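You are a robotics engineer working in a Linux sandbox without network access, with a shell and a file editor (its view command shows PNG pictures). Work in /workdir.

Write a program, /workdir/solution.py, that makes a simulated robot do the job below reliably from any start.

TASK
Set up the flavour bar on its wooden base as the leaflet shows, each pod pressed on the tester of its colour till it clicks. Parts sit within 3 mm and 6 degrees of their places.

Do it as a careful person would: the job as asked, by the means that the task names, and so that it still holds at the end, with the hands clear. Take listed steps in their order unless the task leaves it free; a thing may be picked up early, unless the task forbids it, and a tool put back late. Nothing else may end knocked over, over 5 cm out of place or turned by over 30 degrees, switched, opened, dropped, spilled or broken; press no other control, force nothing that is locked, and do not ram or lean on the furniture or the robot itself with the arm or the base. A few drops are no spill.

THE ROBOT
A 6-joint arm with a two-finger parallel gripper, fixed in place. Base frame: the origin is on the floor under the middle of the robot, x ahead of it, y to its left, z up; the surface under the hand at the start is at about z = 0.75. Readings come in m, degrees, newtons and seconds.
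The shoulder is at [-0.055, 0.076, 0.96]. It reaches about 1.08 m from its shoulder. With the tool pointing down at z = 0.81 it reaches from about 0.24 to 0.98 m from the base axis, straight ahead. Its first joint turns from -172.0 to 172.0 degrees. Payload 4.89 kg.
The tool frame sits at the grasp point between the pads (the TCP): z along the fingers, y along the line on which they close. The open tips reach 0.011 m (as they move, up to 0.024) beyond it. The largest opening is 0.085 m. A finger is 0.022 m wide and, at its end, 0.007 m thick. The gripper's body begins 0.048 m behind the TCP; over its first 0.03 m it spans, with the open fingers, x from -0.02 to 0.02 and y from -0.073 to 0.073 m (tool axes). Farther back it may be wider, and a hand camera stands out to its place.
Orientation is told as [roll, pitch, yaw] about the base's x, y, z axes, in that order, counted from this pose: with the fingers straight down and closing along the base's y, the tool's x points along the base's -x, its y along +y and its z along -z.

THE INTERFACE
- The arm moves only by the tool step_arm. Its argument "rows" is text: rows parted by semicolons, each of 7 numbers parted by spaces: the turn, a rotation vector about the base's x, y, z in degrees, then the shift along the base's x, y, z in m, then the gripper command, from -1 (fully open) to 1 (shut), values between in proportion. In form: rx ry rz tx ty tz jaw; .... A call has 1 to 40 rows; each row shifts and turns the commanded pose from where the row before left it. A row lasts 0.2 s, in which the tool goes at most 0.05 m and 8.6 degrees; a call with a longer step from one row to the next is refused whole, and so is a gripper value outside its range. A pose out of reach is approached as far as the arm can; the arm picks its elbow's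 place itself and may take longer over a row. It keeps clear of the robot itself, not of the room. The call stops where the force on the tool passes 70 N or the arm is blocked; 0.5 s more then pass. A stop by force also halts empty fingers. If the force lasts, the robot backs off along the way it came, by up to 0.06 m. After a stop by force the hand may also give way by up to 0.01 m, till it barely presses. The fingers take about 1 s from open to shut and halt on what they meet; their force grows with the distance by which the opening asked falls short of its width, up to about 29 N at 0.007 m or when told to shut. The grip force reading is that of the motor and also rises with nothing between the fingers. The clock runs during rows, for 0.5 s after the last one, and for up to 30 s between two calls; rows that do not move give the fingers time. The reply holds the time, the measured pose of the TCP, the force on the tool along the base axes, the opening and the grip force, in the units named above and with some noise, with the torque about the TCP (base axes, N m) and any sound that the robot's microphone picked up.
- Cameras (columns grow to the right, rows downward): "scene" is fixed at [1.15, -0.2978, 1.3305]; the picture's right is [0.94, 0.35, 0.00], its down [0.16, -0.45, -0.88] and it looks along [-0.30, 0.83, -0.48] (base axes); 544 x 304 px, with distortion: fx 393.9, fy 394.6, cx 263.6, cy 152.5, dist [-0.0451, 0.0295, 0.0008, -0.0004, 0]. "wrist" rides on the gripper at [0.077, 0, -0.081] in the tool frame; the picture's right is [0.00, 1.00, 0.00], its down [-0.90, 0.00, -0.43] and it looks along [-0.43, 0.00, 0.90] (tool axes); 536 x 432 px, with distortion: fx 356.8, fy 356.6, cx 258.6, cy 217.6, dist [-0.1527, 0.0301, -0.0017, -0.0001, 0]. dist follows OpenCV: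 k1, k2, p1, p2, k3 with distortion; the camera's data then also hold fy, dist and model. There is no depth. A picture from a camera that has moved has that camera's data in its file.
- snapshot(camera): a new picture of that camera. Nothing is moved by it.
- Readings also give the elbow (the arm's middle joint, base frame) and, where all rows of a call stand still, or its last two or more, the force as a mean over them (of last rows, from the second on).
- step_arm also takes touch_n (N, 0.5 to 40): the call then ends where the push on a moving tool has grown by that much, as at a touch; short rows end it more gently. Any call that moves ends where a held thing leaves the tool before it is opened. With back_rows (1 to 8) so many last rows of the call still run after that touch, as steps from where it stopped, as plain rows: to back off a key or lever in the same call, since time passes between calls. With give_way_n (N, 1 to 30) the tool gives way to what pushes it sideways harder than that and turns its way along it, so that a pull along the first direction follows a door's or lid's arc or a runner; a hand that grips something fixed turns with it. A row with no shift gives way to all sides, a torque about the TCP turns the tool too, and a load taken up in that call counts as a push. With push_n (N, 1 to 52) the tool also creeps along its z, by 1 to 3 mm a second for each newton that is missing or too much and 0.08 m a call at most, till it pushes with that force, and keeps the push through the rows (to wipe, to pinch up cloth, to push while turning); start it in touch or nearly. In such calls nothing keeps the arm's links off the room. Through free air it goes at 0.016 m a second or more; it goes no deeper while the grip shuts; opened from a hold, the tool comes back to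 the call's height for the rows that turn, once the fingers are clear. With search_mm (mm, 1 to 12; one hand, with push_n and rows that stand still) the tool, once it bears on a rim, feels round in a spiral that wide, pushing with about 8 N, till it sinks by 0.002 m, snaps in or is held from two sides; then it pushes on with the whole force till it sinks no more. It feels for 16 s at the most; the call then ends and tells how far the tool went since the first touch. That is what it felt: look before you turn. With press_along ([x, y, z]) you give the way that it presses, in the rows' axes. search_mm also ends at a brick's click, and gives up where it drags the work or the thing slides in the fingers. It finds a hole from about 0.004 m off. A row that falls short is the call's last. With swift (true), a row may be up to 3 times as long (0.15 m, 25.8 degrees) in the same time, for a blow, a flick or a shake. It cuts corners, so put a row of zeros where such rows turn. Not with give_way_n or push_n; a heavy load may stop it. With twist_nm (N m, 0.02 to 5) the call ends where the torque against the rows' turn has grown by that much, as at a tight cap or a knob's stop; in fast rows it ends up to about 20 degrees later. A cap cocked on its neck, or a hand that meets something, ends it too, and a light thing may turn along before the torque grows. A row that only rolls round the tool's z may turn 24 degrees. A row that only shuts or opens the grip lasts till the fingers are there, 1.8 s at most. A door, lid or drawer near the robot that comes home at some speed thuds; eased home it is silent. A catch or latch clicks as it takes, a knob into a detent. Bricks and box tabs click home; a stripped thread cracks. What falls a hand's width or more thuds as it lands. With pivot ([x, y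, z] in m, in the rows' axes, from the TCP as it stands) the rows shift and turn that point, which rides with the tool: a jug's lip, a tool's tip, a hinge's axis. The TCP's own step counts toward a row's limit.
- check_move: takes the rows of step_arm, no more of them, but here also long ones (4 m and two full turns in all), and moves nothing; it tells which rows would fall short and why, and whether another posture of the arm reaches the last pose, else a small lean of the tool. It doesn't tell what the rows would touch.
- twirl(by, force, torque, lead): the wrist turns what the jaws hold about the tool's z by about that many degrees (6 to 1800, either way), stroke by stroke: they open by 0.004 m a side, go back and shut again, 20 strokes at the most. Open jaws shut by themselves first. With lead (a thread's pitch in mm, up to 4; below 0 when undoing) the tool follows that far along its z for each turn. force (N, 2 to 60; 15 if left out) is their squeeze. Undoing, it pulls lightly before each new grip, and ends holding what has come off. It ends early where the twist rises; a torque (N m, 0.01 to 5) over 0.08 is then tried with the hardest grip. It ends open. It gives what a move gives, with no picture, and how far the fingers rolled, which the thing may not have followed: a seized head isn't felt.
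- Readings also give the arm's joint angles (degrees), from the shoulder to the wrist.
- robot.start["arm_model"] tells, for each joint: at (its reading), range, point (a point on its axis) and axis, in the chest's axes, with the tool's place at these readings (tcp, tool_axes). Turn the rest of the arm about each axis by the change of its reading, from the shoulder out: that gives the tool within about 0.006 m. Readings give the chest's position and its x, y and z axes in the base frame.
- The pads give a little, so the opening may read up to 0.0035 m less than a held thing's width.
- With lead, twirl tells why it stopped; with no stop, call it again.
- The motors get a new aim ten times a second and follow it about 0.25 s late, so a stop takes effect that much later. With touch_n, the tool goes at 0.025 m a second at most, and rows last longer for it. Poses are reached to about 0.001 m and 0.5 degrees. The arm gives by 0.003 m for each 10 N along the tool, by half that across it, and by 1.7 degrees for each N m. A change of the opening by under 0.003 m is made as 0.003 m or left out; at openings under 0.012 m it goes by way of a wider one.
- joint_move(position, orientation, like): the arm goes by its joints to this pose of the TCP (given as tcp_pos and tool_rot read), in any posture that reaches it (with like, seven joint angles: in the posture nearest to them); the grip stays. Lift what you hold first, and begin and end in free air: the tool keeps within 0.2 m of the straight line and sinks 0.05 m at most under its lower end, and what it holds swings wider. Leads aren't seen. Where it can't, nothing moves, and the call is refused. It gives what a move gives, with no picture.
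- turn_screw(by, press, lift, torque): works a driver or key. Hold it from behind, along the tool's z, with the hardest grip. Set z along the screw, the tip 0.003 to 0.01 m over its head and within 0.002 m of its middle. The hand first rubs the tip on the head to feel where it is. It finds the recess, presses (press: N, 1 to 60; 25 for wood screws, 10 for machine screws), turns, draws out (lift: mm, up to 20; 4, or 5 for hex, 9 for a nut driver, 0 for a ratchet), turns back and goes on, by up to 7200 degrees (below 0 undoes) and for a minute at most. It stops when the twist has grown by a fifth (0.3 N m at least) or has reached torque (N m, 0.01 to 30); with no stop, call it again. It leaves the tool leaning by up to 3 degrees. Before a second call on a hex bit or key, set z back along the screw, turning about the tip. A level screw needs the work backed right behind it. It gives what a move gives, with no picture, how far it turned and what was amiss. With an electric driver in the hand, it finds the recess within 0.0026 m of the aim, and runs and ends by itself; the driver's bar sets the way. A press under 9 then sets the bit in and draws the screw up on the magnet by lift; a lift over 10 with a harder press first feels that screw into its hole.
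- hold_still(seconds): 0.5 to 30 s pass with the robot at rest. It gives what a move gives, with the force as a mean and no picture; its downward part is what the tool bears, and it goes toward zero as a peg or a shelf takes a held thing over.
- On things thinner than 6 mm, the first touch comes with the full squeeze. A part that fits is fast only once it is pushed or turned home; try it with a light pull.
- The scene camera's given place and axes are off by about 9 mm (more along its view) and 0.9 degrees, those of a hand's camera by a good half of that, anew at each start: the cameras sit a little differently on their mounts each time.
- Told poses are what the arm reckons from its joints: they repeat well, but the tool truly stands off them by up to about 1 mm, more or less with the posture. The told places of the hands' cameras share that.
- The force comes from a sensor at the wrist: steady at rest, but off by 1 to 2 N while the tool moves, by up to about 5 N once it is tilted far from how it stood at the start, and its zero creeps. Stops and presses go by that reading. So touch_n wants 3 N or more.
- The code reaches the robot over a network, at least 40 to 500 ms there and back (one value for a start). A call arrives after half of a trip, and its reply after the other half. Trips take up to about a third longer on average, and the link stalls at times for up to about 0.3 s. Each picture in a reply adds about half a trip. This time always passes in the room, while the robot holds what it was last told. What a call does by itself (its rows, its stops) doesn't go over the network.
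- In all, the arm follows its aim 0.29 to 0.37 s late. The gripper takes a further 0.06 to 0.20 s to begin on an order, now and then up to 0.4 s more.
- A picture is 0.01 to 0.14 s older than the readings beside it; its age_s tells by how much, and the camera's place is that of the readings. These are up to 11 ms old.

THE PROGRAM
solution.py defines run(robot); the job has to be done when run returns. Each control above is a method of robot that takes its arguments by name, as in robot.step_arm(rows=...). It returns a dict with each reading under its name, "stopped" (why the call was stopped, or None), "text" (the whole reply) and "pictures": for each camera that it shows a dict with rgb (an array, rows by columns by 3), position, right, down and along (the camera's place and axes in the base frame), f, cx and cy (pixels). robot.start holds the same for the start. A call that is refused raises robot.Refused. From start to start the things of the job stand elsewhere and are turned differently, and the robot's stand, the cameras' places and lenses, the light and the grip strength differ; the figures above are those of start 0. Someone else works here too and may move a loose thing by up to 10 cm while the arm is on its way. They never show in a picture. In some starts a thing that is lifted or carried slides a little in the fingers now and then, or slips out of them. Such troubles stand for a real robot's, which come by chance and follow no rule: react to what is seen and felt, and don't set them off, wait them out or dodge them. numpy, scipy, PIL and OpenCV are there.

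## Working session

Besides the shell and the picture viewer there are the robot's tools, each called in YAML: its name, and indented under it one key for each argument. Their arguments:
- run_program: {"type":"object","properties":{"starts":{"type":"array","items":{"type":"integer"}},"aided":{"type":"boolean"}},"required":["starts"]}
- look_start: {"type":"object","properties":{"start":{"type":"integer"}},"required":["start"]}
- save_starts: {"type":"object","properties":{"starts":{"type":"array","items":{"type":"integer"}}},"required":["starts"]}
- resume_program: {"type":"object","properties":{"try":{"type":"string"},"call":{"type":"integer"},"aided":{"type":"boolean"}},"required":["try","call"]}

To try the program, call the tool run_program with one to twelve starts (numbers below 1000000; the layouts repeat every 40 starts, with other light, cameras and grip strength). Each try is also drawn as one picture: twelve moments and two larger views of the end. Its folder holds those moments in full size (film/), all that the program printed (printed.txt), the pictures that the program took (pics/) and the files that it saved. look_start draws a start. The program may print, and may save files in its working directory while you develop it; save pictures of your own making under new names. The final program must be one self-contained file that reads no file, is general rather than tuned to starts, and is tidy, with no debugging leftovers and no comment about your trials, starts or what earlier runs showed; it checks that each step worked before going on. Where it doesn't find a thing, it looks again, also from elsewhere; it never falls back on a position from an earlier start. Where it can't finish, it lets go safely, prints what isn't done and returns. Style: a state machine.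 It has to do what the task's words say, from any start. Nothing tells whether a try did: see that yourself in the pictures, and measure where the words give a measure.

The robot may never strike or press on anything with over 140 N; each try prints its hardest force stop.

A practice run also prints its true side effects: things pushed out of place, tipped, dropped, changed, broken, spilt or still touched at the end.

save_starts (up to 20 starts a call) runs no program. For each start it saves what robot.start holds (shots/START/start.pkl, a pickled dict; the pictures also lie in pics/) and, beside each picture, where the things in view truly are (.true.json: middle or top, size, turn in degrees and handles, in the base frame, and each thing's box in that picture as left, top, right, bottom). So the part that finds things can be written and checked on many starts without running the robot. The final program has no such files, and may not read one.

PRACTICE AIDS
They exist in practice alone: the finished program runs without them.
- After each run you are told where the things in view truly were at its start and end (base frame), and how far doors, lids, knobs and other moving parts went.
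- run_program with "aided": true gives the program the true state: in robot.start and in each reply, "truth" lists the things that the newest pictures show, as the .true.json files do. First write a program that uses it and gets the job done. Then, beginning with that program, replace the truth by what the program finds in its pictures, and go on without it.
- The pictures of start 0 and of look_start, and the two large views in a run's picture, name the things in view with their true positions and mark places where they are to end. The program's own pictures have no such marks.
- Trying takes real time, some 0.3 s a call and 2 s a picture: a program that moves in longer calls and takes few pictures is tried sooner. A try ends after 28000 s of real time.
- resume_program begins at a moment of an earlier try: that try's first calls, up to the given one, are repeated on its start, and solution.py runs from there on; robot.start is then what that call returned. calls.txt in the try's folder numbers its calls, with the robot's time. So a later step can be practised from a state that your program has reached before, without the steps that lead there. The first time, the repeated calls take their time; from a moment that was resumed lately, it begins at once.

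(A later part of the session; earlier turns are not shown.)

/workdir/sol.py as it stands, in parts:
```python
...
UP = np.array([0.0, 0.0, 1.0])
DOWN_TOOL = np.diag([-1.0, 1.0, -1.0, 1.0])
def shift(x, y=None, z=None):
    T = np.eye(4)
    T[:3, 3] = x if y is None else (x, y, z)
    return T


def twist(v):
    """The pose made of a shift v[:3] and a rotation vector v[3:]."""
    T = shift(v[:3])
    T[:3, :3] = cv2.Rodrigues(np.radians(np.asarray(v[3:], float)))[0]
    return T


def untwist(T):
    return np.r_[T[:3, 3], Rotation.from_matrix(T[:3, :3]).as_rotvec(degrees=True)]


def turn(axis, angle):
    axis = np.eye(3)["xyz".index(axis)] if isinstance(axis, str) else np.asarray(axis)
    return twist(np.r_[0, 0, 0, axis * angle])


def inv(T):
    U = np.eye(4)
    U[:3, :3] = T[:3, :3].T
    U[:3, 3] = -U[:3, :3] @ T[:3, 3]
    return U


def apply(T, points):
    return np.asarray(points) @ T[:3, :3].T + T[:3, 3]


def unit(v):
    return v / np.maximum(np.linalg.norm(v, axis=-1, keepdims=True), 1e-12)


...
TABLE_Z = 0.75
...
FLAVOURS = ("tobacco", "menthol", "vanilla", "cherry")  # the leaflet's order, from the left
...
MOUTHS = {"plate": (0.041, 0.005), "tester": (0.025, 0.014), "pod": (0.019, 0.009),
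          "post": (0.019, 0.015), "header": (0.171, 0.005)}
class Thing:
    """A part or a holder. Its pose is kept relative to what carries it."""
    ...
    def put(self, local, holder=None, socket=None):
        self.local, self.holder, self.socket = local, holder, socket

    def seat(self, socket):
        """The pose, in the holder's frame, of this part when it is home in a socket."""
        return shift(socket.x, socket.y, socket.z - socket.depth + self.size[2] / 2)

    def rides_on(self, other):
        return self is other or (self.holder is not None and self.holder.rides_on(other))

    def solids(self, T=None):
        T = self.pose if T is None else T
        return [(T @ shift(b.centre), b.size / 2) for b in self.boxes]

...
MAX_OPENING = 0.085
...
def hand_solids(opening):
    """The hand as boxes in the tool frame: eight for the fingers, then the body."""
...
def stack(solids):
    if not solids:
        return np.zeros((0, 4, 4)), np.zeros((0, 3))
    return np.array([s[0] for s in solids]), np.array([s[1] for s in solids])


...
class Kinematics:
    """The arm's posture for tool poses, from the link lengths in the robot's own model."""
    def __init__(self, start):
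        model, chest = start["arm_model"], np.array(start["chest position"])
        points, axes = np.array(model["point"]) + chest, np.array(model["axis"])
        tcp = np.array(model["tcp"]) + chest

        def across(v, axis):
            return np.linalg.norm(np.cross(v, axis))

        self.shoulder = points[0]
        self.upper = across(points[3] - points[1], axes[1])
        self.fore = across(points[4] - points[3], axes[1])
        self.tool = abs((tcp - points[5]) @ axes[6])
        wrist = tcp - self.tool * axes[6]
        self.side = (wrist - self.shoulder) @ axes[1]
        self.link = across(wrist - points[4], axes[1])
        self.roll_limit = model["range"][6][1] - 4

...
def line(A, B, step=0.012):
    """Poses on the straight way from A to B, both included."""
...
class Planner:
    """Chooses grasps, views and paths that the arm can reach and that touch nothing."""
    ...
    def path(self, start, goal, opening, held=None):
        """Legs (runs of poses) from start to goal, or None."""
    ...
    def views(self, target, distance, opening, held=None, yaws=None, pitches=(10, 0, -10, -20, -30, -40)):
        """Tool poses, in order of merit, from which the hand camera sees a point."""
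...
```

```bash
cd /workdir; cat > src/p3_vision.py <<'EOF'
# ------------------------------------------------------------------ vision

HUES = {"menthol": (201, 0.75), "cherry": (14, 0.8), "vanilla": (-80, 0.75),
        "tobacco": (-36, 0.28), "wood": (-55, 0.3)}  # direction and least length of the chroma
GROOVES = [(x, 0.0, 0.0775, 0.007, 0.005) for x in (-0.0055, 0.0055)]

Edges = namedtuple("Edges", "points outward along looks weights")
Fit = namedtuple("Fit", "pose score count spread")


def ramp(x, low, high):
    return np.clip((x - low) / (high - low), 0, 1)


def chroma(rgb):
    logs = np.log(np.maximum(rgb, 0) + 0.05)
    return logs[..., 0] - logs[..., 1], logs[..., 2] - logs[..., 1]


def likeness(rgb, look):
    """How much colours look like a material, from 0 to 1. The table top is (1, 1, 1)."""
    u, v = chroma(rgb)
    light = rgb.mean(-1)
    if look == "flavour":
        return np.max([likeness(rgb, f) for f in FLAVOURS], 0)
    if look in HUES:
        hue, length = HUES[look]
        off = abs((np.degrees(np.arctan2(v, u)) - hue + 180) % 360 - 180)
        return ramp(np.hypot(u, v), 0.3 * length, length) * ramp(off, 38, 16)
    if look == "black":
        return ramp(rgb.max(-1), 0.55, 0.28)
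    neutral = ramp(np.hypot(u, v), 0.4, 0.2)
    if look == "grey":
        return neutral * ramp(light, 0.95, 0.72) * ramp(light, 0.1, 0.22)
    return neutral * ramp(light, 0.35, 0.7)


class Lens:
    """What stays the same from picture to picture: the camera's mount and its white."""

    def __init__(self):
        self.mount = np.zeros(6)
        self.white = None


class View:
    """One picture, with its camera and the hand as it stood."""

    def __init__(self, picture, lens, tool, opening):
        self.lens, self.tool, self.opening = lens, tool, opening
        u, _, vt = np.linalg.svd(np.array([picture[k] for k in ("right", "down", "along")], float).T)
        self.told = shift(np.array(picture["position"], float))
        self.told[:3, :3] = u @ vt
        self.focal = np.array([picture["f"], picture.get("fy", picture["f"])])
        self.centre = np.array([picture["cx"], picture["cy"]])
        self.distortion = np.array(picture.get("dist", np.zeros(5)), float)
        raw = np.asarray(picture["rgb"], np.float32)
        self.shape = np.array(raw.shape[1::-1])
        pixels = raw[::4, ::4].reshape(-1, 3) + 1
        light = pixels.mean(1)
        bright = pixels[(light >= np.median(light)) & (pixels.max(1) < 254)]
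        if lens.white is None:
            lens.white = np.median(bright / bright.mean(1, keepdims=True), 0)
        neutral = np.hypot(*chroma(pixels / lens.white / 150)) < 0.25
        level = np.percentile(light[neutral] if neutral.any() else light, 75)
        self.rgb = (raw / (lens.white * level)).astype(np.float32)

    @property
    def pose(self):
        return self.told @ twist(self.lens.mount)

    def project(self, points, camera=None):
        q = apply(inv(self.pose if camera is None else camera), points)
        xy = np.clip(q[..., :2] / np.maximum(q[..., 2:], 1e-3), -1.3, 1.3)
        x, y = xy[..., 0], xy[..., 1]
        k1, k2, p1, p2, k3 = self.distortion
        r2 = x * x + y * y
        radial = 1 + r2 * (k1 + r2 * (k2 + r2 * k3))
        bent = np.stack([x * radial + 2 * p1 * x * y + p2 * (r2 + 2 * x * x),
                         y * radial + 2 * p2 * x * y + p1 * (r2 + 2 * y * y)], -1)
        return bent * self.focal + self.centre

    def within(self, pixels, border=4):
        return ((pixels > border) & (pixels < self.shape - 1 - border)).all(-1)

    def sample(self, pixels, image=None):
        pixels = pixels.astype(np.float32)
        return cv2.remap(self.rgb if image is None else image, pixels[..., 0], pixels[..., 1],
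                         cv2.INTER_CUBIC, borderMode=cv2.BORDER_REPLICATE)

    def hand(self, grown=0.0012):
        return [(self.tool @ T, half + grown) for T, half in hand_solids(self.opening)[:8]]

    def hidden(self, points, solids):
        """Which of the points lie behind one of the boxes."""
        T, half = stack(solids)
        if not len(T):
            return np.zeros(len(points), bool)
        start = np.einsum("pmi,mij->pmj", points[:, None] - T[:, :3, 3], T[:, :3, :3])
        ray = np.einsum("pi,mij->pmj", self.pose[:3, 3] - points, T[:, :3, :3]) + 1e-12
        a, b = (-half - start) / ray, (half - start) / ray
        enter, leave = np.minimum(a, b).max(-1), np.maximum(a, b).min(-1)
        return ((enter < leave) & (leave > 0) & (enter < 1)).any(1)

    def cover(self, solids):
        """The pixels that the boxes take up."""
        mask = np.zeros(self.shape[::-1], np.uint8)
        grid = np.array(list(itertools.product(np.linspace(-1, 1, 3), repeat=3)))
        for T, half in solids:
            points = apply(T, grid * half)
            if apply(inv(self.pose), points)[:, 2].min() > 0.01:
                cv2.fillConvexPoly(mask, cv2.convexHull(np.rint(self.project(points)).astype(np.int32)), 1)
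        return mask

    def ground(self, xs, ys, z, blind=None):
        """The picture laid out on a level plane, and where that is truly seen."""
        gx, gy = np.meshgrid(xs, ys)
        pixels = self.project(np.stack([gx, gy, np.full_like(gx, z)], -1))
        blind = self.cover(self.hand()) if blind is None else blind
        return self.sample(pixels), self.within(pixels, 1) & (self.sample(pixels, blind) == 0)


def outline(thing, things, eye, spacing):
    """Points on the thing's outline and on the rims of its open holes, in its own frame."""
    rows = []

    def spots(length):
        n = int(np.clip(length / spacing, 1, 24))
        return ((np.arange(n) + 0.5) / n - 0.5) * length

    axes = np.eye(3)
    for b in thing.boxes:
        inner = b.size / 2 - b.radius
        for k, s, t in itertools.product(range(3), (-1, 1), (-1, 1)):
            i, j = (k + 1) % 3, (k + 2) % 3
            corner = b.centre + s * inner[i] * axes[i] + t * inner[j] * axes[j]
            to_eye = eye - corner
            if s * to_eye[i] * t * to_eye[j] >= 0:
                continue
            out = unit(np.cross(axes[k], to_eye))
            out = out * np.sign(out @ (s * axes[i] + t * axes[j]))
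            on_table = bool(thing.sockets) and thing.kind != "tester" and corner[2] < b.centre[2]
            rows += [(corner + b.radius * out + d * axes[k], out, axes[k], b.look, 0.3 if on_table else 1.0)
                     for d in spots(max(2 * inner[k] - 0.0015, 0.001))]
    taken = [t.socket for t in things if t.holder is thing]
    holes = [(s.x, s.y, s.z) + MOUTHS[s.kind] for s in thing.sockets
             if s not in taken and (s.z == 0 or s.kind == "pod")]
    for x, y, z, *size in holes + (GROOVES if thing.kind == "post" else []):
        for k, s in itertools.product((0, 1), (-1, 1)):
            rim = np.array([x, y, z]) + s * size[1 - k] / 2 * axes[1 - k]
            if eye[2] - z > 0.25 * np.linalg.norm(eye - rim):
                near = (eye - rim)[1 - k] * s > 0
                rows += [(rim + d * axes[k], s * axes[1 - k], axes[k], "hole", 1.0 if near else 0.6)
                         for d in spots(size[k] - 0.002)]
    return rows


def edges_of(view, thing, things):
    """The visible edge points of a thing and of all that rides on it, in the thing's frame."""
    eye = view.pose[:3, 3]
    present = [t for t in things if t.known]
    parts = [[] for _ in Edges._fields]
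    for member in (t for t in present if t.rides_on(thing)):
        T = member.pose
        large = member.size[0] > 0.1 and member.kind != "header"
        rows = outline(member, present, apply(inv(T), eye), 0.005 if large else 0.0025)
        if not rows:
            continue
        points, outward, along, looks, weights = (np.array(c) for c in zip(*rows))
        world = apply(T, points)
        beside = world + 0.001 * outward @ T[:3, :3].T
        others = [(P, half - 0.0003) for t in present if t is not member for P, half in t.solids()]
        own = [(P, half - 0.6 * b.radius - 0.0003) for (P, half), b in zip(member.solids(), member.boxes)]
        seen = (view.within(view.project(world)) & ~view.hidden(world, others + own)
                & ~view.hidden(beside, view.hand() + others))
        rel = inv(thing.pose) @ T
        columns = (apply(rel, points), outward @ rel[:3, :3].T, along @ rel[:3, :3].T, looks,
                   weights * (1.0 if member is thing else 0.5))
        for part, column in zip(parts, columns):
            part.append(column[seen])
    return Edges(*(np.concatenate(p) for p in parts)) if parts[0] else None


class Profiles:
    """The picture across each predicted edge point: how edge-like it is at each offset."""

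    STEP = 0.5

    def __init__(self, view, edges, T, reach):
        self.view, self.edges = view, edges
        world = apply(T, edges.points)
        self.pixels = view.project(world)
        tangent = unit(view.project(world + 1e-3 * edges.along @ T[:3, :3].T) - self.pixels)
        self.normals = np.c_[-tangent[:, 1], tangent[:, 0]]
        out = view.project(world + 1e-3 * edges.outward @ T[:3, :3].T) - self.pixels
        self.normals *= np.where((out * self.normals).sum(1) < 0, -1, 1)[:, None]
        steps = np.arange(-np.ceil(reach) - 2.5, np.ceil(reach) + 2.6, self.STEP)
        spots = self.pixels[:, None] + self.normals[:, None] * steps[:, None]
        colours = np.maximum(sum(view.sample(spots + k * tangent[:, None]) for k in (-1, 0, 1)) / 3, 0)
        inner = (colours[:, :-10] + colours[:, 1:-9] + colours[:, 2:-8] + colours[:, 3:-7]) / 4
        outer = (colours[:, 10:] + colours[:, 9:-1] + colours[:, 8:-2] + colours[:, 7:-3]) / 4
        self.offsets = steps[5:-5]
        scale = np.maximum(inner, outer).max(-1) + 0.1
        contrast = np.linalg.norm(outer - inner, axis=-1) / scale
        self.response = np.zeros_like(contrast)
        for look in set(edges.looks):
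            k = edges.looks == look
            if look == "hole":
                strength, fitting = np.maximum((outer[k] - inner[k]).sum(-1), 0) / 1.7 / scale[k], 1.0
            else:
                strength = contrast[k]
                fitting = (0.08 + 0.92 * likeness(inner[k], look)) * (1 - 0.5 * likeness(outer[k], look))
            self.response[k] = fitting * strength ** 2 / (strength ** 2 + 0.2 ** 2) * (0.8 + 0.2 * strength)
        # Lenses blur in linear light, so that is where the true edge is steepest.
        linear = colours ** 2.2
        self.slope = np.linalg.norm((linear[:, 6:-4] - linear[:, 4:-6]) / (linear.mean(1, keepdims=True) + 0.02), axis=-1)

    def misfit(self, T, spots, camera=None):
        pixels = self.view.project(apply(T, self.edges.points), camera)
        return ((pixels - spots) * self.normals).sum(1)

    def locate(self, width):
        """The best edge near each point: its pixel, and how much to trust it."""
        rows = np.arange(len(self.pixels))
        peak = (self.response * np.exp(-0.5 * (self.offsets / width) ** 2)).argmax(1)
        index = np.arange(len(self.offsets))
        near = abs(index - peak[:, None]) <= 3
        j = np.clip((self.slope * near).argmax(1), 1, len(index) - 2)
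        a, b, c = (self.slope[rows, j + k] for k in (-1, 0, 1))
        summit = (b >= a) & (b >= c)
        offset = self.offsets[j] + summit * self.STEP * (a - c) / (2 * (a - 2 * b + c) - 1e-9)
        return self.pixels + self.normals * offset[:, None], self.response[rows, peak] * summit, offset


def fit(views, thing, things, spread, frame=None):
    """Fit a thing's pose to pictures. spread is how far off it may be, along and about frame's axes."""
    start, kept = thing.pose, thing.local
    frame = start if frame is None else frame
    spread = np.array(spread, float)
    random = np.random.default_rng(0)

    def posed(x):
        return frame @ twist(x * spread) @ inv(frame) @ start

    def profiles(x, reach):
        thing.pose = T = posed(x)
        found = [(v, edges_of(v, thing, things)) for v in views]
        thing.local = kept
        found = [Profiles(v, e, T, reach) for v, e in found if e is not None and len(e.points)]
        slopes = [np.stack([p.misfit(posed(x + 0.01 * d), p.pixels) / 0.01 for d in np.eye(6)], 1)
                  for p in found]
        return found, np.concatenate(slopes + [np.zeros((0, 6))])

    x = np.zeros(6)
    found, J = profiles(x, 1)
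    if len(J) < 8:
        return Fit(start, 0.0, len(J), np.diag(spread))
    scatter = np.percentile(np.linalg.norm(J, axis=1), 90)
    for share in [s for s in (1.0, 0.35, 0.12) if s * scatter > 0.7]:
        found, J = profiles(x, min(3 * share * scatter, 45) + 2)
        if len(J) < 8:
            break
        response = np.concatenate([p.response * p.edges.weights[:, None] for p in found]).astype(np.float32)
        blur = max(1.0, 0.35 * share * scatter)
        response = cv2.dilate(response, np.ones((1, 2 * int(blur) + 1), np.uint8))
        response = cv2.GaussianBlur(response, (0, 1), blur)
        steps = np.r_[np.zeros((1, 6)), random.normal(size=(2500, 6)) * share * 1.2]
        for narrow in (0.3, 0.1, None):
            index = np.rint(steps @ J.T / Profiles.STEP).astype(int) + response.shape[1] // 2
            scores = response[np.arange(len(J)), np.clip(index, 0, response.shape[1] - 1)].mean(1)
            steps = steps[np.argsort(-scores + 0.004 * ((x + steps) ** 2).sum(1))[:10]]
            if narrow:
                steps = np.r_[steps, np.repeat(steps, 80, 0) + random.normal(size=(800, 6)) * share * narrow]
        x = x + steps[0]
    for width in (2.0, 1.3, 1.0):
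        found, J = profiles(x, 2 * width + 1)
        if len(J) < 8:
            return Fit(start, 0.0, len(J), np.diag(spread))
        trust, offset = (np.concatenate(c) for c in zip(*(p.locate(width)[1:] for p in found)))
        weights = np.concatenate([p.edges.weights for p in found])
        step = np.zeros(6)
        for _ in range(8):
            w = weights * trust / (1 + ((offset - J @ step) / (0.6 * width)) ** 2) ** 2
            information = J.T @ (J * w[:, None]) + np.eye(6)
            step = np.linalg.solve(information, J.T @ (w * offset) - x)
        x = x + step
    agrees = ramp(trust, 0.08, 0.3) * ramp(abs(offset - J @ step), 1.6, 0.8)
    root = spread[:, None] * np.linalg.cholesky(np.linalg.inv(information))
    return Fit(posed(x), float((agrees * weights).sum() / weights.sum()), len(J), root)


def calibrate(views, poses, base, things):
    """Find the camera's mount and the base's pose from views in which the base was fitted."""
    lens = views[0].lens
    cameras = [v.pose for v in views]
    for width in (1.5, 1.0):
        sightings = []
        for view, T in zip(views, poses):
            base.pose = T
            p = Profiles(view, edges_of(view, base, things), T, 4)
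            spots, trust, _ = p.locate(width)
            sightings.append((p, spots, np.sqrt(trust * p.edges.weights)))
        start = base.pose
        scale = np.array([0.004] * 3 + [0.6] * 3 + [0.02] * 3 + [3.0] * 3)

        def residuals(x):
            T = start @ twist(x[6:] * scale[6:])
            mount = twist(x[:6] * scale[:6])
            rows = [p.misfit(T, spots, p.view.told @ mount) * w for p, spots, w in sightings]
            return np.concatenate(rows + [x, [(T[2, 3] - TABLE_Z - 0.0255) / 0.002]])

        x = least_squares(residuals, np.r_[lens.mount / scale[:6], np.zeros(6)], loss="soft_l1", f_scale=0.4).x
        lens.mount, base.pose = x[:6] * scale[:6], start @ twist(x[6:] * scale[6:])
        poses = [v.pose @ inv(camera) @ T for v, camera, T in zip(views, cameras, poses)]
        cameras = [v.pose for v in views]
    return poses


def template(thing, things, rest, cell):
    """Where, seen from above, which material should and should not be: rows of (points, look, weight)."""
    def face(T, half, grown=0.0, z=1.0):
        extent = abs(T[:3, :3]) @ half
        xs, ys = (np.linspace(-e - grown, e + grown, int(np.clip(2 * e / cell, 1, 9)) + 1) * 0.8 ** (not grown)
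                  for e in extent[:2])
        points = np.array([(x, y, extent[2] * z) for x in xs for y in ys
                           if not grown or x in xs[[0, -1]] or y in ys[[0, -1]]])
        return points + T[:3, 3]

    rows = []
    holder = thing.size[0] > 0.1 and thing.kind != "header"
    for (T, half), b in zip(thing.solids(rest), thing.boxes):
        main = b is thing.boxes[0]
        rows.append((face(T, half), b.look, 1.0 if main else 0.25))
        if main:
            rows.append((face(T, half, 0.012 if holder else 0.007), b.look, -0.7))
    if holder:
        riders = [t for t in things if t is not thing and t.known and t.rides_on(thing)]
        coloured = [t for t in riders if t.flavour]
        for t in coloured:
            T = rest @ inv(thing.pose) @ t.pose
            points = [(x * t.size[0], 0, z * t.size[2]) for x in (-0.3, 0, 0.3) for z in (0, 0.2, 0.4)]
            rows.append((apply(T, points), t.boxes[0].look, 1.5 / max(len(coloured), 3)))
        empty = [s for s in thing.sockets if s.z == 0 and s not in [t.socket for t in riders]]
        for s in empty:
            points = [(s.x + x * MOUTHS[s.kind][0], s.y, 0) for x in (-0.3, 0, 0.3)]
            rows.append((apply(rest, points), "hole", 1.2 / max(len(empty), 6)))
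    return rows


def candidates(view, thing, things, rest, centre, radius, count=4):
    """The likeliest poses of a thing near a point; rest is its pose at the origin, unturned."""
    large = thing.size.max() > 0.1
    cell = 0.003 if large else 0.002
    rows = template(thing, things, rest, 2 * cell)
    pad = int(max(np.linalg.norm(p[:, :2], axis=1).max() for p, _, _ in rows) / cell) + 2
    n = 2 * int(radius / cell) + 1
    ticks = (np.arange(n + 2 * pad) - pad - n // 2) * cell
    others = [s for t in things if t.known and not t.rides_on(thing)
              and (large or t.flavour or t.pose[2, 3] > rest[2, 3]) for s in t.solids()]
    blind = view.cover(view.hand() + others)
    planes, maps = {}, {}

    def layer(look, level):
        if level not in planes:
            planes[level] = view.ground(centre[0] + ticks, centre[1] + ticks, level * 0.004, blind)
        if (look, level) not in maps:
            rgb, seen = planes[level]
            if look == "hole":
                light = rgb.mean(-1)
                value = ramp(light / (cv2.morphologyEx(light, cv2.MORPH_CLOSE, np.ones((9, 9))) + 0.02), 0.85, 0.5)
            else:
                value = likeness(rgb, look)
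            maps[look, level] = cv2.GaussianBlur(np.where(seen, value, 0.25).astype(np.float32), (0, 0), 0.8)
        return maps[look, level]

    best, best_yaw = np.full((n, n), -9.0, np.float32), np.zeros((n, n))
    for yaw in range(0, 360, 4 if large else 10):
        total = np.zeros((n, n), np.float32)
        for points, look, weight in rows:
            for x, y, z in apply(turn("z", yaw), points):
                i, j = pad + int(round(y / cell)), pad + int(round(x / cell))
                total += np.float32(weight / len(points)) * layer(look, int(round(z / 0.004)))[i:i + n, j:j + n]
        best_yaw[total > best] = yaw
        best = np.maximum(best, total)
    found = []
    for _ in range(count):
        i, j = np.unravel_index(best.argmax(), best.shape)
        T = shift(centre[0] + ticks[pad + j], centre[1] + ticks[pad + i], 0) @ turn("z", best_yaw[i, j]) @ rest
        found.append((float(best[i, j]), T))
        cv2.circle(best, (int(j), int(i)), int(0.02 / cell), -9.0, -1)
    return found


EOF
cat > src/p4_arm.py <<'EOF'
# ------------------------------------------------------------------ moving


class Trouble(Exception):
    """A step did not go as planned."""


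class Arm:
    """Sends rows to the robot and keeps count of the pose that it has been told."""

    def __init__(self, robot):
        self.robot, self.reply = robot, robot.start
        self.aim, self.jaw = self.pose, 1 - 2 * self.opening / MAX_OPENING
        self.heard = ""

    @property
    def pose(self):
        T = shift(np.array(self.reply["tcp_pos"], float))
        T[:3, :3] = Rotation.from_euler("xyz", self.reply["tool_rot"], degrees=True).as_matrix()
        return T @ DOWN_TOOL

    @property
    def opening(self):
        return max(0.0, self.reply["gripper_width"])

    @property
    def force(self):
        return np.array(self.reply.get("mean force", self.reply["contact_force"]), float)

    def follow(self, poses, **options):
        """Go through the poses, one a row. True if the call ran to its end."""
        for first in range(0, len(poses), 40):
            rows = []
            for T in poses[first:first + 40]:
                rows.append(np.r_[untwist(T @ inv(self.aim))[3:], T[:3, 3] - self.aim[:3, 3], np.clip(self.jaw, -1, 1)])
                self.aim = T
            text = ";".join(" ".join(f"{v:.6f}" for v in row) for row in rows)
            self.reply = self.robot.step_arm(rows=text, **options)
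            self.heard += " " + str(self.reply.get("heard", ""))
            if self.reply["stopped"] or any(key.startswith("out of reach") for key in self.reply):
                self.aim = self.pose
                return False
        return True

    def settle(self):
        """In free air the arm stands where it was told: correct the count by the reading."""
        error = untwist(inv(self.aim) @ self.pose)
        lost = np.linalg.norm(error[:3]) > 0.002 or np.linalg.norm(error[3:]) > 1
        self.aim = self.aim @ twist(error * (1.0 if lost else 0.3))

    def travel(self, legs):
        poses = [T for leg in legs for T in leg[1:] + leg[-1:]]
        if not self.follow(poses):
            raise Trouble(self.reply["stopped"] or "a pose was out of reach")
        self.settle()

    def glide(self, goal, step=0.012):
        self.travel([line(self.aim, goal, step)])

    def feel(self, goal, force, step=0.003):
        """Go straight on until the goal or a touch. True at a touch."""
        start = self.aim
        if self.follow(line(start, goal, step)[1:], touch_n=force):
            return False
        way = unit(goal[:3, 3] - start[:3, 3])
        if self.reply["stopped"] and "as much as was asked" in self.reply["stopped"]:
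            self.aim = shift(way * (way @ (self.pose[:3, 3] - start[:3, 3]))) @ start
        return True

    def set_opening(self, opening):
        self.jaw = 1 - 2 * opening / MAX_OPENING
        self.follow([self.aim])

    def snapshot(self, lens):
        picture = self.robot.snapshot(camera="wrist")["pictures"]["wrist"]
        return View(picture, lens, self.pose, self.opening)


EOF
cat > dev/tail.py <<'EOF'


# ---- development wrapper
import pickle as _pickle, traceback as _tb
class _Rec:
    def __init__(s,r): s.r=r; s.start=r.start; s.Refused=r.Refused; s.log=[('start',{},r.start)]; s.truth=r.start.get('truth')
    def __getattr__(s,n):
        def f(**kw):
            out=getattr(s.r,n)(**kw); s.log.append((n,kw,out))
            if out.get('heard') or (out.get('stopped') and 'as much as' not in out['stopped']): print('   [%d] heard=%s stopped=%s'%(len(s.log)-1,out.get('heard'),out.get('stopped')))
            return out
        return f
_run=run
def run(robot):
    r=_Rec(robot)
    try: _run(r)
    except Exception: _tb.print_exc(file=__import__('sys').stdout); print('CRASH')
    finally: _pickle.dump(r.log,open('rec.pkl','wb'))
EOF
cat > dev/collect.py <<'EOF'
def run(robot):
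    arm=Arm(robot); lens=Lens(); T={}
    for x in robot.start['truth']: T[x['name']]=x
    P=lambda n,z=None:shift(*T[n]['centre'][:2],T[n]['centre'][2] if z is None else z)@turn('z',T[n]['yaw'])
    base=Thing('base');base.put(P('flavour bar base',0.776))
    A=Thing('tester rack');A.put(P('cherry tester',0.771)@shift(-0.023,-0.03,0)); B=Thing('plate rack');B.put(P('header board',0.771)@shift(0,-0.058,0))
    things=[base,A,B]
    for h in (A,B):
        for sk in h.sockets:
            p=Thing(sk.kind,'cherry'); p.put(p.seat(sk),h,sk); things.append(p)
    pl=Planner(Kinematics(robot.start),things)
    def go(G):
        legs=pl.path(arm.aim,G,arm.opening)
        if legs is None: print('nopath'); return
        arm.travel(legs); arm.snapshot(lens)
    go(shift(0.5,0.34,1.15)@turn('z',35)@DOWN_TOOL)
    for yaws,pitches in (((-110,-80),(20,10,0,-10)),((-30,),(-25,)),((30,0),(25,15,5,-5)),((110,80),(-15,0,10))):
        go(next(pl.views(base.pose[:3,3],0.25,arm.opening,None,yaws,pitches)))
    go(next(pl.views(B.pose[:3,3]+UP*0.02,0.28,arm.opening)))
    go(next(pl.views(A.pose[:3,3],0.28,arm.opening)))
    for f in FLAVOURS:
        if f+' pod' in T and T[f+' pod']['tilt']>30: go(next(pl.views(np.array(T[f+' pod']['centre']),0.17,arm.opening)))
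EOF
cat src/p*.py > sol.py; cat sol.py dev/collect.py dev/tail.py > solution.py
```

```text
(no output)
```

run_program:
  starts: [8,10,12,21,25,27]
  aided: true

```text
start 8: the program ran to its end; ended at 35 s after 18 calls; force stops 0; side effects: none; picture: runs/008_start8/film.png
truly, at the start (base frame, m): flavour bar base middle [0.718, 0.558, 0.765], turned -36.0 degrees; tobacco plate middle [0.857, 0.309, 0.78], turned -50.0 degrees; tobacco tester middle [0.534, 0.741, 0.796], turned -45.0 degrees; menthol plate middle [0.799, 0.38, 0.78], turned -50.0 degrees; menthol tester middle [0.599, 0.676, 0.796], turned -45.0 degrees; vanilla plate middle [0.887, 0.274, 0.78], turned -50.0 degrees; vanilla tester middle [0.502, 0.774, 0.796], turned -45.0 degrees; cherry plate middle [0.828, 0.345, 0.78], turned -50.0 degrees; cherry tester middle [0.567, 0.709, 0.796], turned -45.0 degrees; grooved post middle [0.853, 0.394, 0.834], turned -50.0 degrees; grooved post middle [0.911, 0.325, 0.834], turned -50.0 degrees; header board middle [0.927, 0.397, 0.788], turned -50.0 degrees; tobacco pod middle [0.552, 0.629, 0.781], turned -45.0 degrees; menthol pod middle [0.519, 0.661, 0.781], turned -45.0 degrees; vanilla pod middle [0.49, 0.627, 0.756], turned -148.0 degrees; cherry pod middle [0.549, 0.804, 0.759], turned -157.0 degrees
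truly, at the end (base frame, m): flavour bar base middle [0.718, 0.558, 0.765], turned -36.0 degrees; tobacco plate middle [0.857, 0.309, 0.78], turned -50.0 degrees; tobacco tester middle [0.534, 0.741, 0.796], turned -45.0 degrees; menthol plate middle [0.799, 0.38, 0.78], turned -50.0 degrees; menthol tester middle [0.599, 0.676, 0.796], turned -45.0 degrees; vanilla plate middle [0.887, 0.274, 0.78], turned -50.0 degrees; vanilla tester middle [0.502, 0.774, 0.796], turned -45.0 degrees; cherry plate middle [0.828, 0.345, 0.78], turned -50.0 degrees; cherry tester middle [0.567, 0.709, 0.796], turned -45.0 degrees; grooved post middle [0.853, 0.394, 0.834], turned -50.0 degrees; grooved post middle [0.911, 0.325, 0.834], turned -50.0 degrees; header board middle [0.927, 0.397, 0.788], turned -50.0 degrees; tobacco pod middle [0.552, 0.629, 0.781], turned -45.0 degrees; menthol pod middle [0.519, 0.661, 0.781], turned -45.0 degrees; vanilla pod middle [0.49, 0.627, 0.756], turned -148.0 degrees; cherry pod middle [0.549, 0.804, 0.759], turned -157.0 degrees

start 10: the program ran to its end; ended at 35 s after 18 calls; force stops 0; side effects: none; picture: runs/008_start10/film.png
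truly, at the start (base frame, m): flavour bar base middle [0.72, 0.344, 0.764], turned -76.0 degrees; tobacco plate middle [0.928, 0.164, 0.78], turned -45.0 degrees; tobacco tester middle [0.605, 0.6, 0.796], turned -45.0 degrees; menthol plate middle [0.863, 0.229, 0.78], turned -45.0 degrees; menthol tester middle [0.67, 0.535, 0.796], turned -45.0 degrees; vanilla plate middle [0.96, 0.132, 0.78], turned -45.0 degrees; vanilla tester middle [0.573, 0.632, 0.796], turned -45.0 degrees; cherry plate middle [0.895, 0.197, 0.78], turned -45.0 degrees; cherry tester middle [0.638, 0.567, 0.796], turned -45.0 degrees; grooved post middle [0.916, 0.249, 0.834], turned -45.0 degrees; grooved post middle [0.979, 0.185, 0.834], turned -45.0 degrees; header board middle [0.989, 0.258, 0.788], turned -45.0 degrees; tobacco pod middle [0.623, 0.487, 0.781], turned -45.0 degrees; menthol pod middle [0.534, 0.507, 0.756], turned 140.0 degrees; vanilla pod middle [0.558, 0.552, 0.781], turned -45.0 degrees; cherry pod middle [0.729, 0.551, 0.759], turned 26.0 degrees
truly, at the end (base frame, m): flavour bar base middle [0.72, 0.344, 0.764], turned -76.0 degrees; tobacco plate middle [0.928, 0.164, 0.78], turned -45.0 degrees; tobacco tester middle [0.605, 0.6, 0.796], turned -45.0 degrees; menthol plate middle [0.863, 0.229, 0.78], turned -45.0 degrees; menthol tester middle [0.67, 0.535, 0.796], turned -45.0 degrees; vanilla plate middle [0.96, 0.132, 0.78], turned -45.0 degrees; vanilla tester middle [0.573, 0.632, 0.796], turned -45.0 degrees; cherry plate middle [0.895, 0.197, 0.78], turned -45.0 degrees; cherry tester middle [0.638, 0.567, 0.796], turned -45.0 degrees; grooved post middle [0.916, 0.249, 0.834], turned -45.0 degrees; grooved post middle [0.979, 0.185, 0.834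], turned -45.0 degrees; header board middle [0.989, 0.258, 0.788], turned -45.0 degrees; tobacco pod middle [0.623, 0.487, 0.781], turned -45.0 degrees; menthol pod middle [0.534, 0.507, 0.756], turned 140.0 degrees; vanilla pod middle [0.558, 0.552, 0.781], turned -45.0 degrees; cherry pod middle [0.729, 0.551, 0.759], turned 26.0 degrees

start 12: the program ran to its end; ended at 35 s after 20 calls; force stops 0; side effects: none; picture: runs/008_start12/film.png
truly, at the start (base frame, m): flavour bar base middle [0.598, 0.423, 0.764], turned -153.0 degrees; tobacco plate middle [0.751, 0.199, 0.78], turned -45.0 degrees; tobacco tester middle [0.429, 0.635, 0.796], turned -45.0 degrees; menthol plate middle [0.686, 0.264, 0.78], turned -45.0 degrees; menthol tester middle [0.494, 0.57, 0.796], turned -45.0 degrees; vanilla plate middle [0.783, 0.167, 0.78], turned -45.0 degrees; vanilla tester middle [0.396, 0.668, 0.796], turned -45.0 degrees; cherry plate middle [0.718, 0.232, 0.78], turned -45.0 degrees; cherry tester middle [0.461, 0.602, 0.796], turned -45.0 degrees; grooved post middle [0.739, 0.284, 0.834], turned -45.0 degrees; grooved post middle [0.803, 0.22, 0.834], turned -45.0 degrees; header board middle [0.812, 0.293, 0.788], turned -45.0 degrees; tobacco pod middle [0.455, 0.466, 0.759], turned -153.0 degrees; menthol pod middle [0.5, 0.508, 0.759], turned -165.0 degrees; vanilla pod middle [0.381, 0.588, 0.781], turned -45.0 degrees; cherry pod middle [0.33, 0.672, 0.758], turned -164.0 degrees
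truly, at the end (base frame, m): flavour bar base middle [0.598, 0.423, 0.764], turned -153.0 degrees; tobacco plate middle [0.751, 0.199, 0.78], turned -45.0 degrees; tobacco tester middle [0.429, 0.635, 0.796], turned -45.0 degrees; menthol plate middle [0.686, 0.264, 0.78], turned -45.0 degrees; menthol tester middle [0.494, 0.57, 0.796], turned -45.0 degrees; vanilla plate middle [0.783, 0.167, 0.78], turned -45.0 degrees; vanilla tester middle [0.396, 0.668, 0.796], turned -45.0 degrees; cherry plate middle [0.718, 0.232, 0.78], turned -45.0 degrees; cherry tester middle [0.461, 0.602, 0.796], turned -45.0 degrees; grooved post middle [0.739, 0.284, 0.834], turned -45.0 degrees; grooved post middle [0.803, 0.22, 0.834], turned -45.0 degrees; header board middle [0.812, 0.293, 0.788], turned -45.0 degrees; tobacco pod middle [0.455, 0.466, 0.759], turned -153.0 degrees; menthol pod middle [0.5, 0.508, 0.759], turned -165.0 degrees; vanilla pod middle [0.381, 0.588, 0.781], turned -45.0 degrees; cherry pod middle [0.33, 0.672, 0.758], turned -164.0 degrees

start 21: the program ran to its end; ended at 30 s after 20 calls; force stops 0; side effects: none; picture: runs/008_start21/film.png
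truly, at the start (base frame, m): flavour bar base middle [0.789, 0.469, 0.765], turned 130.0 degrees; tobacco plate middle [0.923, 0.228, 0.78], turned -49.0 degrees; tobacco tester middle [0.605, 0.671, 0.796], turned -45.0 degrees; menthol plate middle [0.863, 0.297, 0.78], turned -49.0 degrees; menthol tester middle [0.67, 0.606, 0.796], turned -45.0 degrees; vanilla plate middle [0.954, 0.194, 0.78], turned -49.0 degrees; vanilla tester middle [0.572, 0.703, 0.796], turned -45.0 degrees; cherry plate middle [0.893, 0.263, 0.78], turned -49.0 degrees; cherry tester middle [0.638, 0.638, 0.796], turned -45.0 degrees; grooved post middle [0.917, 0.313, 0.834], turned -49.0 degrees; grooved post middle [0.976, 0.245, 0.834], turned -49.0 degrees; header board middle [0.991, 0.318, 0.788], turned -49.0 degrees; tobacco pod middle [0.531, 0.589, 0.756], turned 45.0 degrees; menthol pod middle [0.594, 0.521, 0.756], turned -120.0 degrees; vanilla pod middle [0.558, 0.623, 0.781], turned -45.0 degrees; cherry pod middle [0.473, 0.636, 0.756], turned 103.0 degrees
truly, at the end (base frame, m): flavour bar base middle [0.789, 0.469, 0.765], turned 130.0 degrees; tobacco plate middle [0.923, 0.228, 0.78], turned -49.0 degrees; tobacco tester middle [0.605, 0.671, 0.796], turned -45.0 degrees; menthol plate middle [0.863, 0.297, 0.78], turned -49.0 degrees; menthol tester middle [0.67, 0.606, 0.796], turned -45.0 degrees; vanilla plate middle [0.954, 0.194, 0.78], turned -49.0 degrees; vanilla tester middle [0.572, 0.703, 0.796], turned -45.0 degrees; cherry plate middle [0.893, 0.263, 0.78], turned -49.0 degrees; cherry tester middle [0.638, 0.638, 0.796], turned -45.0 degrees; grooved post middle [0.917, 0.313, 0.834], turned -49.0 degrees; grooved post middle [0.976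, 0.245, 0.834], turned -49.0 degrees; header board middle [0.991, 0.318, 0.788], turned -49.0 degrees; tobacco pod middle [0.531, 0.589, 0.756], turned 45.0 degrees; menthol pod middle [0.594, 0.521, 0.756], turned -120.0 degrees; vanilla pod middle [0.558, 0.623, 0.781], turned -45.0 degrees; cherry pod middle [0.473, 0.636, 0.756], turned 103.0 degrees

start 25: the program ran to its end; ended at 33 s after 18 calls; force stops 0; side effects: none; picture: runs/008_start25/film.png
truly, at the start (base frame, m): flavour bar base middle [0.781, 0.483, 0.765], turned -161.0 degrees; tobacco plate middle [0.928, 0.235, 0.78], turned -45.0 degrees; tobacco tester middle [0.605, 0.671, 0.796], turned -45.0 degrees; menthol plate middle [0.863, 0.3, 0.78], turned -45.0 degrees; menthol tester middle [0.67, 0.606, 0.796], turned -45.0 degrees; vanilla plate middle [0.96, 0.203, 0.78], turned -45.0 degrees; vanilla tester middle [0.572, 0.703, 0.796], turned -45.0 degrees; cherry plate middle [0.895, 0.268, 0.78], turned -45.0 degrees; cherry tester middle [0.638, 0.638, 0.796], turned -45.0 degrees; grooved post middle [0.916, 0.319, 0.834], turned -45.0 degrees; grooved post middle [0.979, 0.256, 0.834], turned -45.0 degrees; header board middle [0.989, 0.329, 0.788], turned -45.0 degrees; tobacco pod middle [0.628, 0.508, 0.759], turned 115.0 degrees; menthol pod middle [0.59, 0.591, 0.781], turned -45.0 degrees; vanilla pod middle [0.558, 0.623, 0.781], turned -45.0 degrees; cherry pod middle [0.527, 0.579, 0.756], turned 168.0 degrees
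truly, at the end (base frame, m): flavour bar base middle [0.781, 0.483, 0.765], turned -161.0 degrees; tobacco plate middle [0.928, 0.235, 0.78], turned -45.0 degrees; tobacco tester middle [0.605, 0.671, 0.796], turned -45.0 degrees; menthol plate middle [0.863, 0.3, 0.78], turned -45.0 degrees; menthol tester middle [0.67, 0.606, 0.796], turned -45.0 degrees; vanilla plate middle [0.96, 0.203, 0.78], turned -45.0 degrees; vanilla tester middle [0.572, 0.703, 0.796], turned -45.0 degrees; cherry plate middle [0.895, 0.268, 0.78], turned -45.0 degrees; cherry tester middle [0.638, 0.638, 0.796], turned -45.0 degrees; grooved post middle [0.916, 0.319, 0.834], turned -45.0 degrees; grooved post middle [0.979, 0.256, 0.834], turned -45.0 degrees; header board middle [0.989, 0.329, 0.788], turned -45.0 degrees; tobacco pod middle [0.628, 0.508, 0.759], turned 115.0 degrees; menthol pod middle [0.59, 0.591, 0.781], turned -45.0 degrees; vanilla pod middle [0.558, 0.623, 0.781], turned -45.0 degrees; cherry pod middle [0.527, 0.579, 0.756], turned 168.0 degrees

start 27: the program ran to its end; ended at 34 s after 20 calls; force stops 0; side effects: none; picture: runs/008_start27/film.png
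truly, at the start (base frame, m): flavour bar base middle [0.673, 0.491, 0.764], turned -164.0 degrees; tobacco plate middle [0.855, 0.297, 0.78], turned -46.0 degrees; tobacco tester middle [0.52, 0.738, 0.796], turned -50.0 degrees; menthol plate middle [0.792, 0.363, 0.78], turned -46.0 degrees; menthol tester middle [0.579, 0.667, 0.796], turned -50.0 degrees; vanilla plate middle [0.887, 0.263, 0.78], turned -46.0 degrees; vanilla tester middle [0.49, 0.773, 0.796], turned -50.0 degrees; cherry plate middle [0.824, 0.33, 0.78], turned -46.0 degrees; cherry tester middle [0.549, 0.702, 0.796], turned -50.0 degrees; grooved post middle [0.845, 0.381, 0.834], turned -46.0 degrees; grooved post middle [0.907, 0.316, 0.834], turned -46.0 degrees; header board middle [0.919, 0.389, 0.788], turned -46.0 degrees; tobacco pod middle [0.612, 0.629, 0.759], turned 128.0 degrees; menthol pod middle [0.558, 0.573, 0.757], turned 132.0 degrees; vanilla pod middle [0.469, 0.695, 0.781], turned -50.0 degrees; cherry pod middle [0.512, 0.846, 0.758], turned -3.0 degrees
truly, at the end (base frame, m): flavour bar base middle [0.673, 0.491, 0.764], turned -164.0 degrees; tobacco plate middle [0.855, 0.297, 0.78], turned -46.0 degrees; tobacco tester middle [0.52, 0.738, 0.796], turned -50.0 degrees; menthol plate middle [0.792, 0.363, 0.78], turned -46.0 degrees; menthol tester middle [0.579, 0.667, 0.796], turned -50.0 degrees; vanilla plate middle [0.887, 0.263, 0.78], turned -46.0 degrees; vanilla tester middle [0.49, 0.773, 0.796], turned -50.0 degrees; cherry plate middle [0.824, 0.33, 0.78], turned -46.0 degrees; cherry tester middle [0.549, 0.702, 0.796], turned -50.0 degrees; grooved post middle [0.845, 0.381, 0.834], turned -46.0 degrees; grooved post middle [0.907, 0.316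, 0.834], turned -46.0 degrees; header board middle [0.919, 0.389, 0.788], turned -46.0 degrees; tobacco pod middle [0.612, 0.629, 0.759], turned 128.0 degrees; menthol pod middle [0.558, 0.573, 0.757], turned 132.0 degrees; vanilla pod middle [0.469, 0.695, 0.781], turned -50.0 degrees; cherry pod middle [0.512, 0.846, 0.758], turned -3.0 degrees
```

```bash
cd /workdir && ls && cat build.sh && wc -l src/*.py dev/*.py
```

```text
build.sh
dev
pics
runs
shots
sol.py
solution.py
src
start0
v
#!/bin/bash
cd /workdir; cat src/p*.py > sol.py; cp sol.py solution.py
[ "$1" = debug ] && cat dev/tail.py >> solution.py
exit 0
  264 src/p1_model.py
  262 src/p2_plan.py
  393 src/p3_vision.py
   78 src/p4_arm.py
   33 dev/cal0.py
   35 dev/cal1.py
   25 dev/cam.py
   22 dev/collect.py
   39 dev/common.py
   23 dev/m1.py
   11 dev/m2.py
   42 dev/plantest.py
   25 dev/reach.py
   12 dev/sheet.py
   18 dev/tail.py
 1282 total
```

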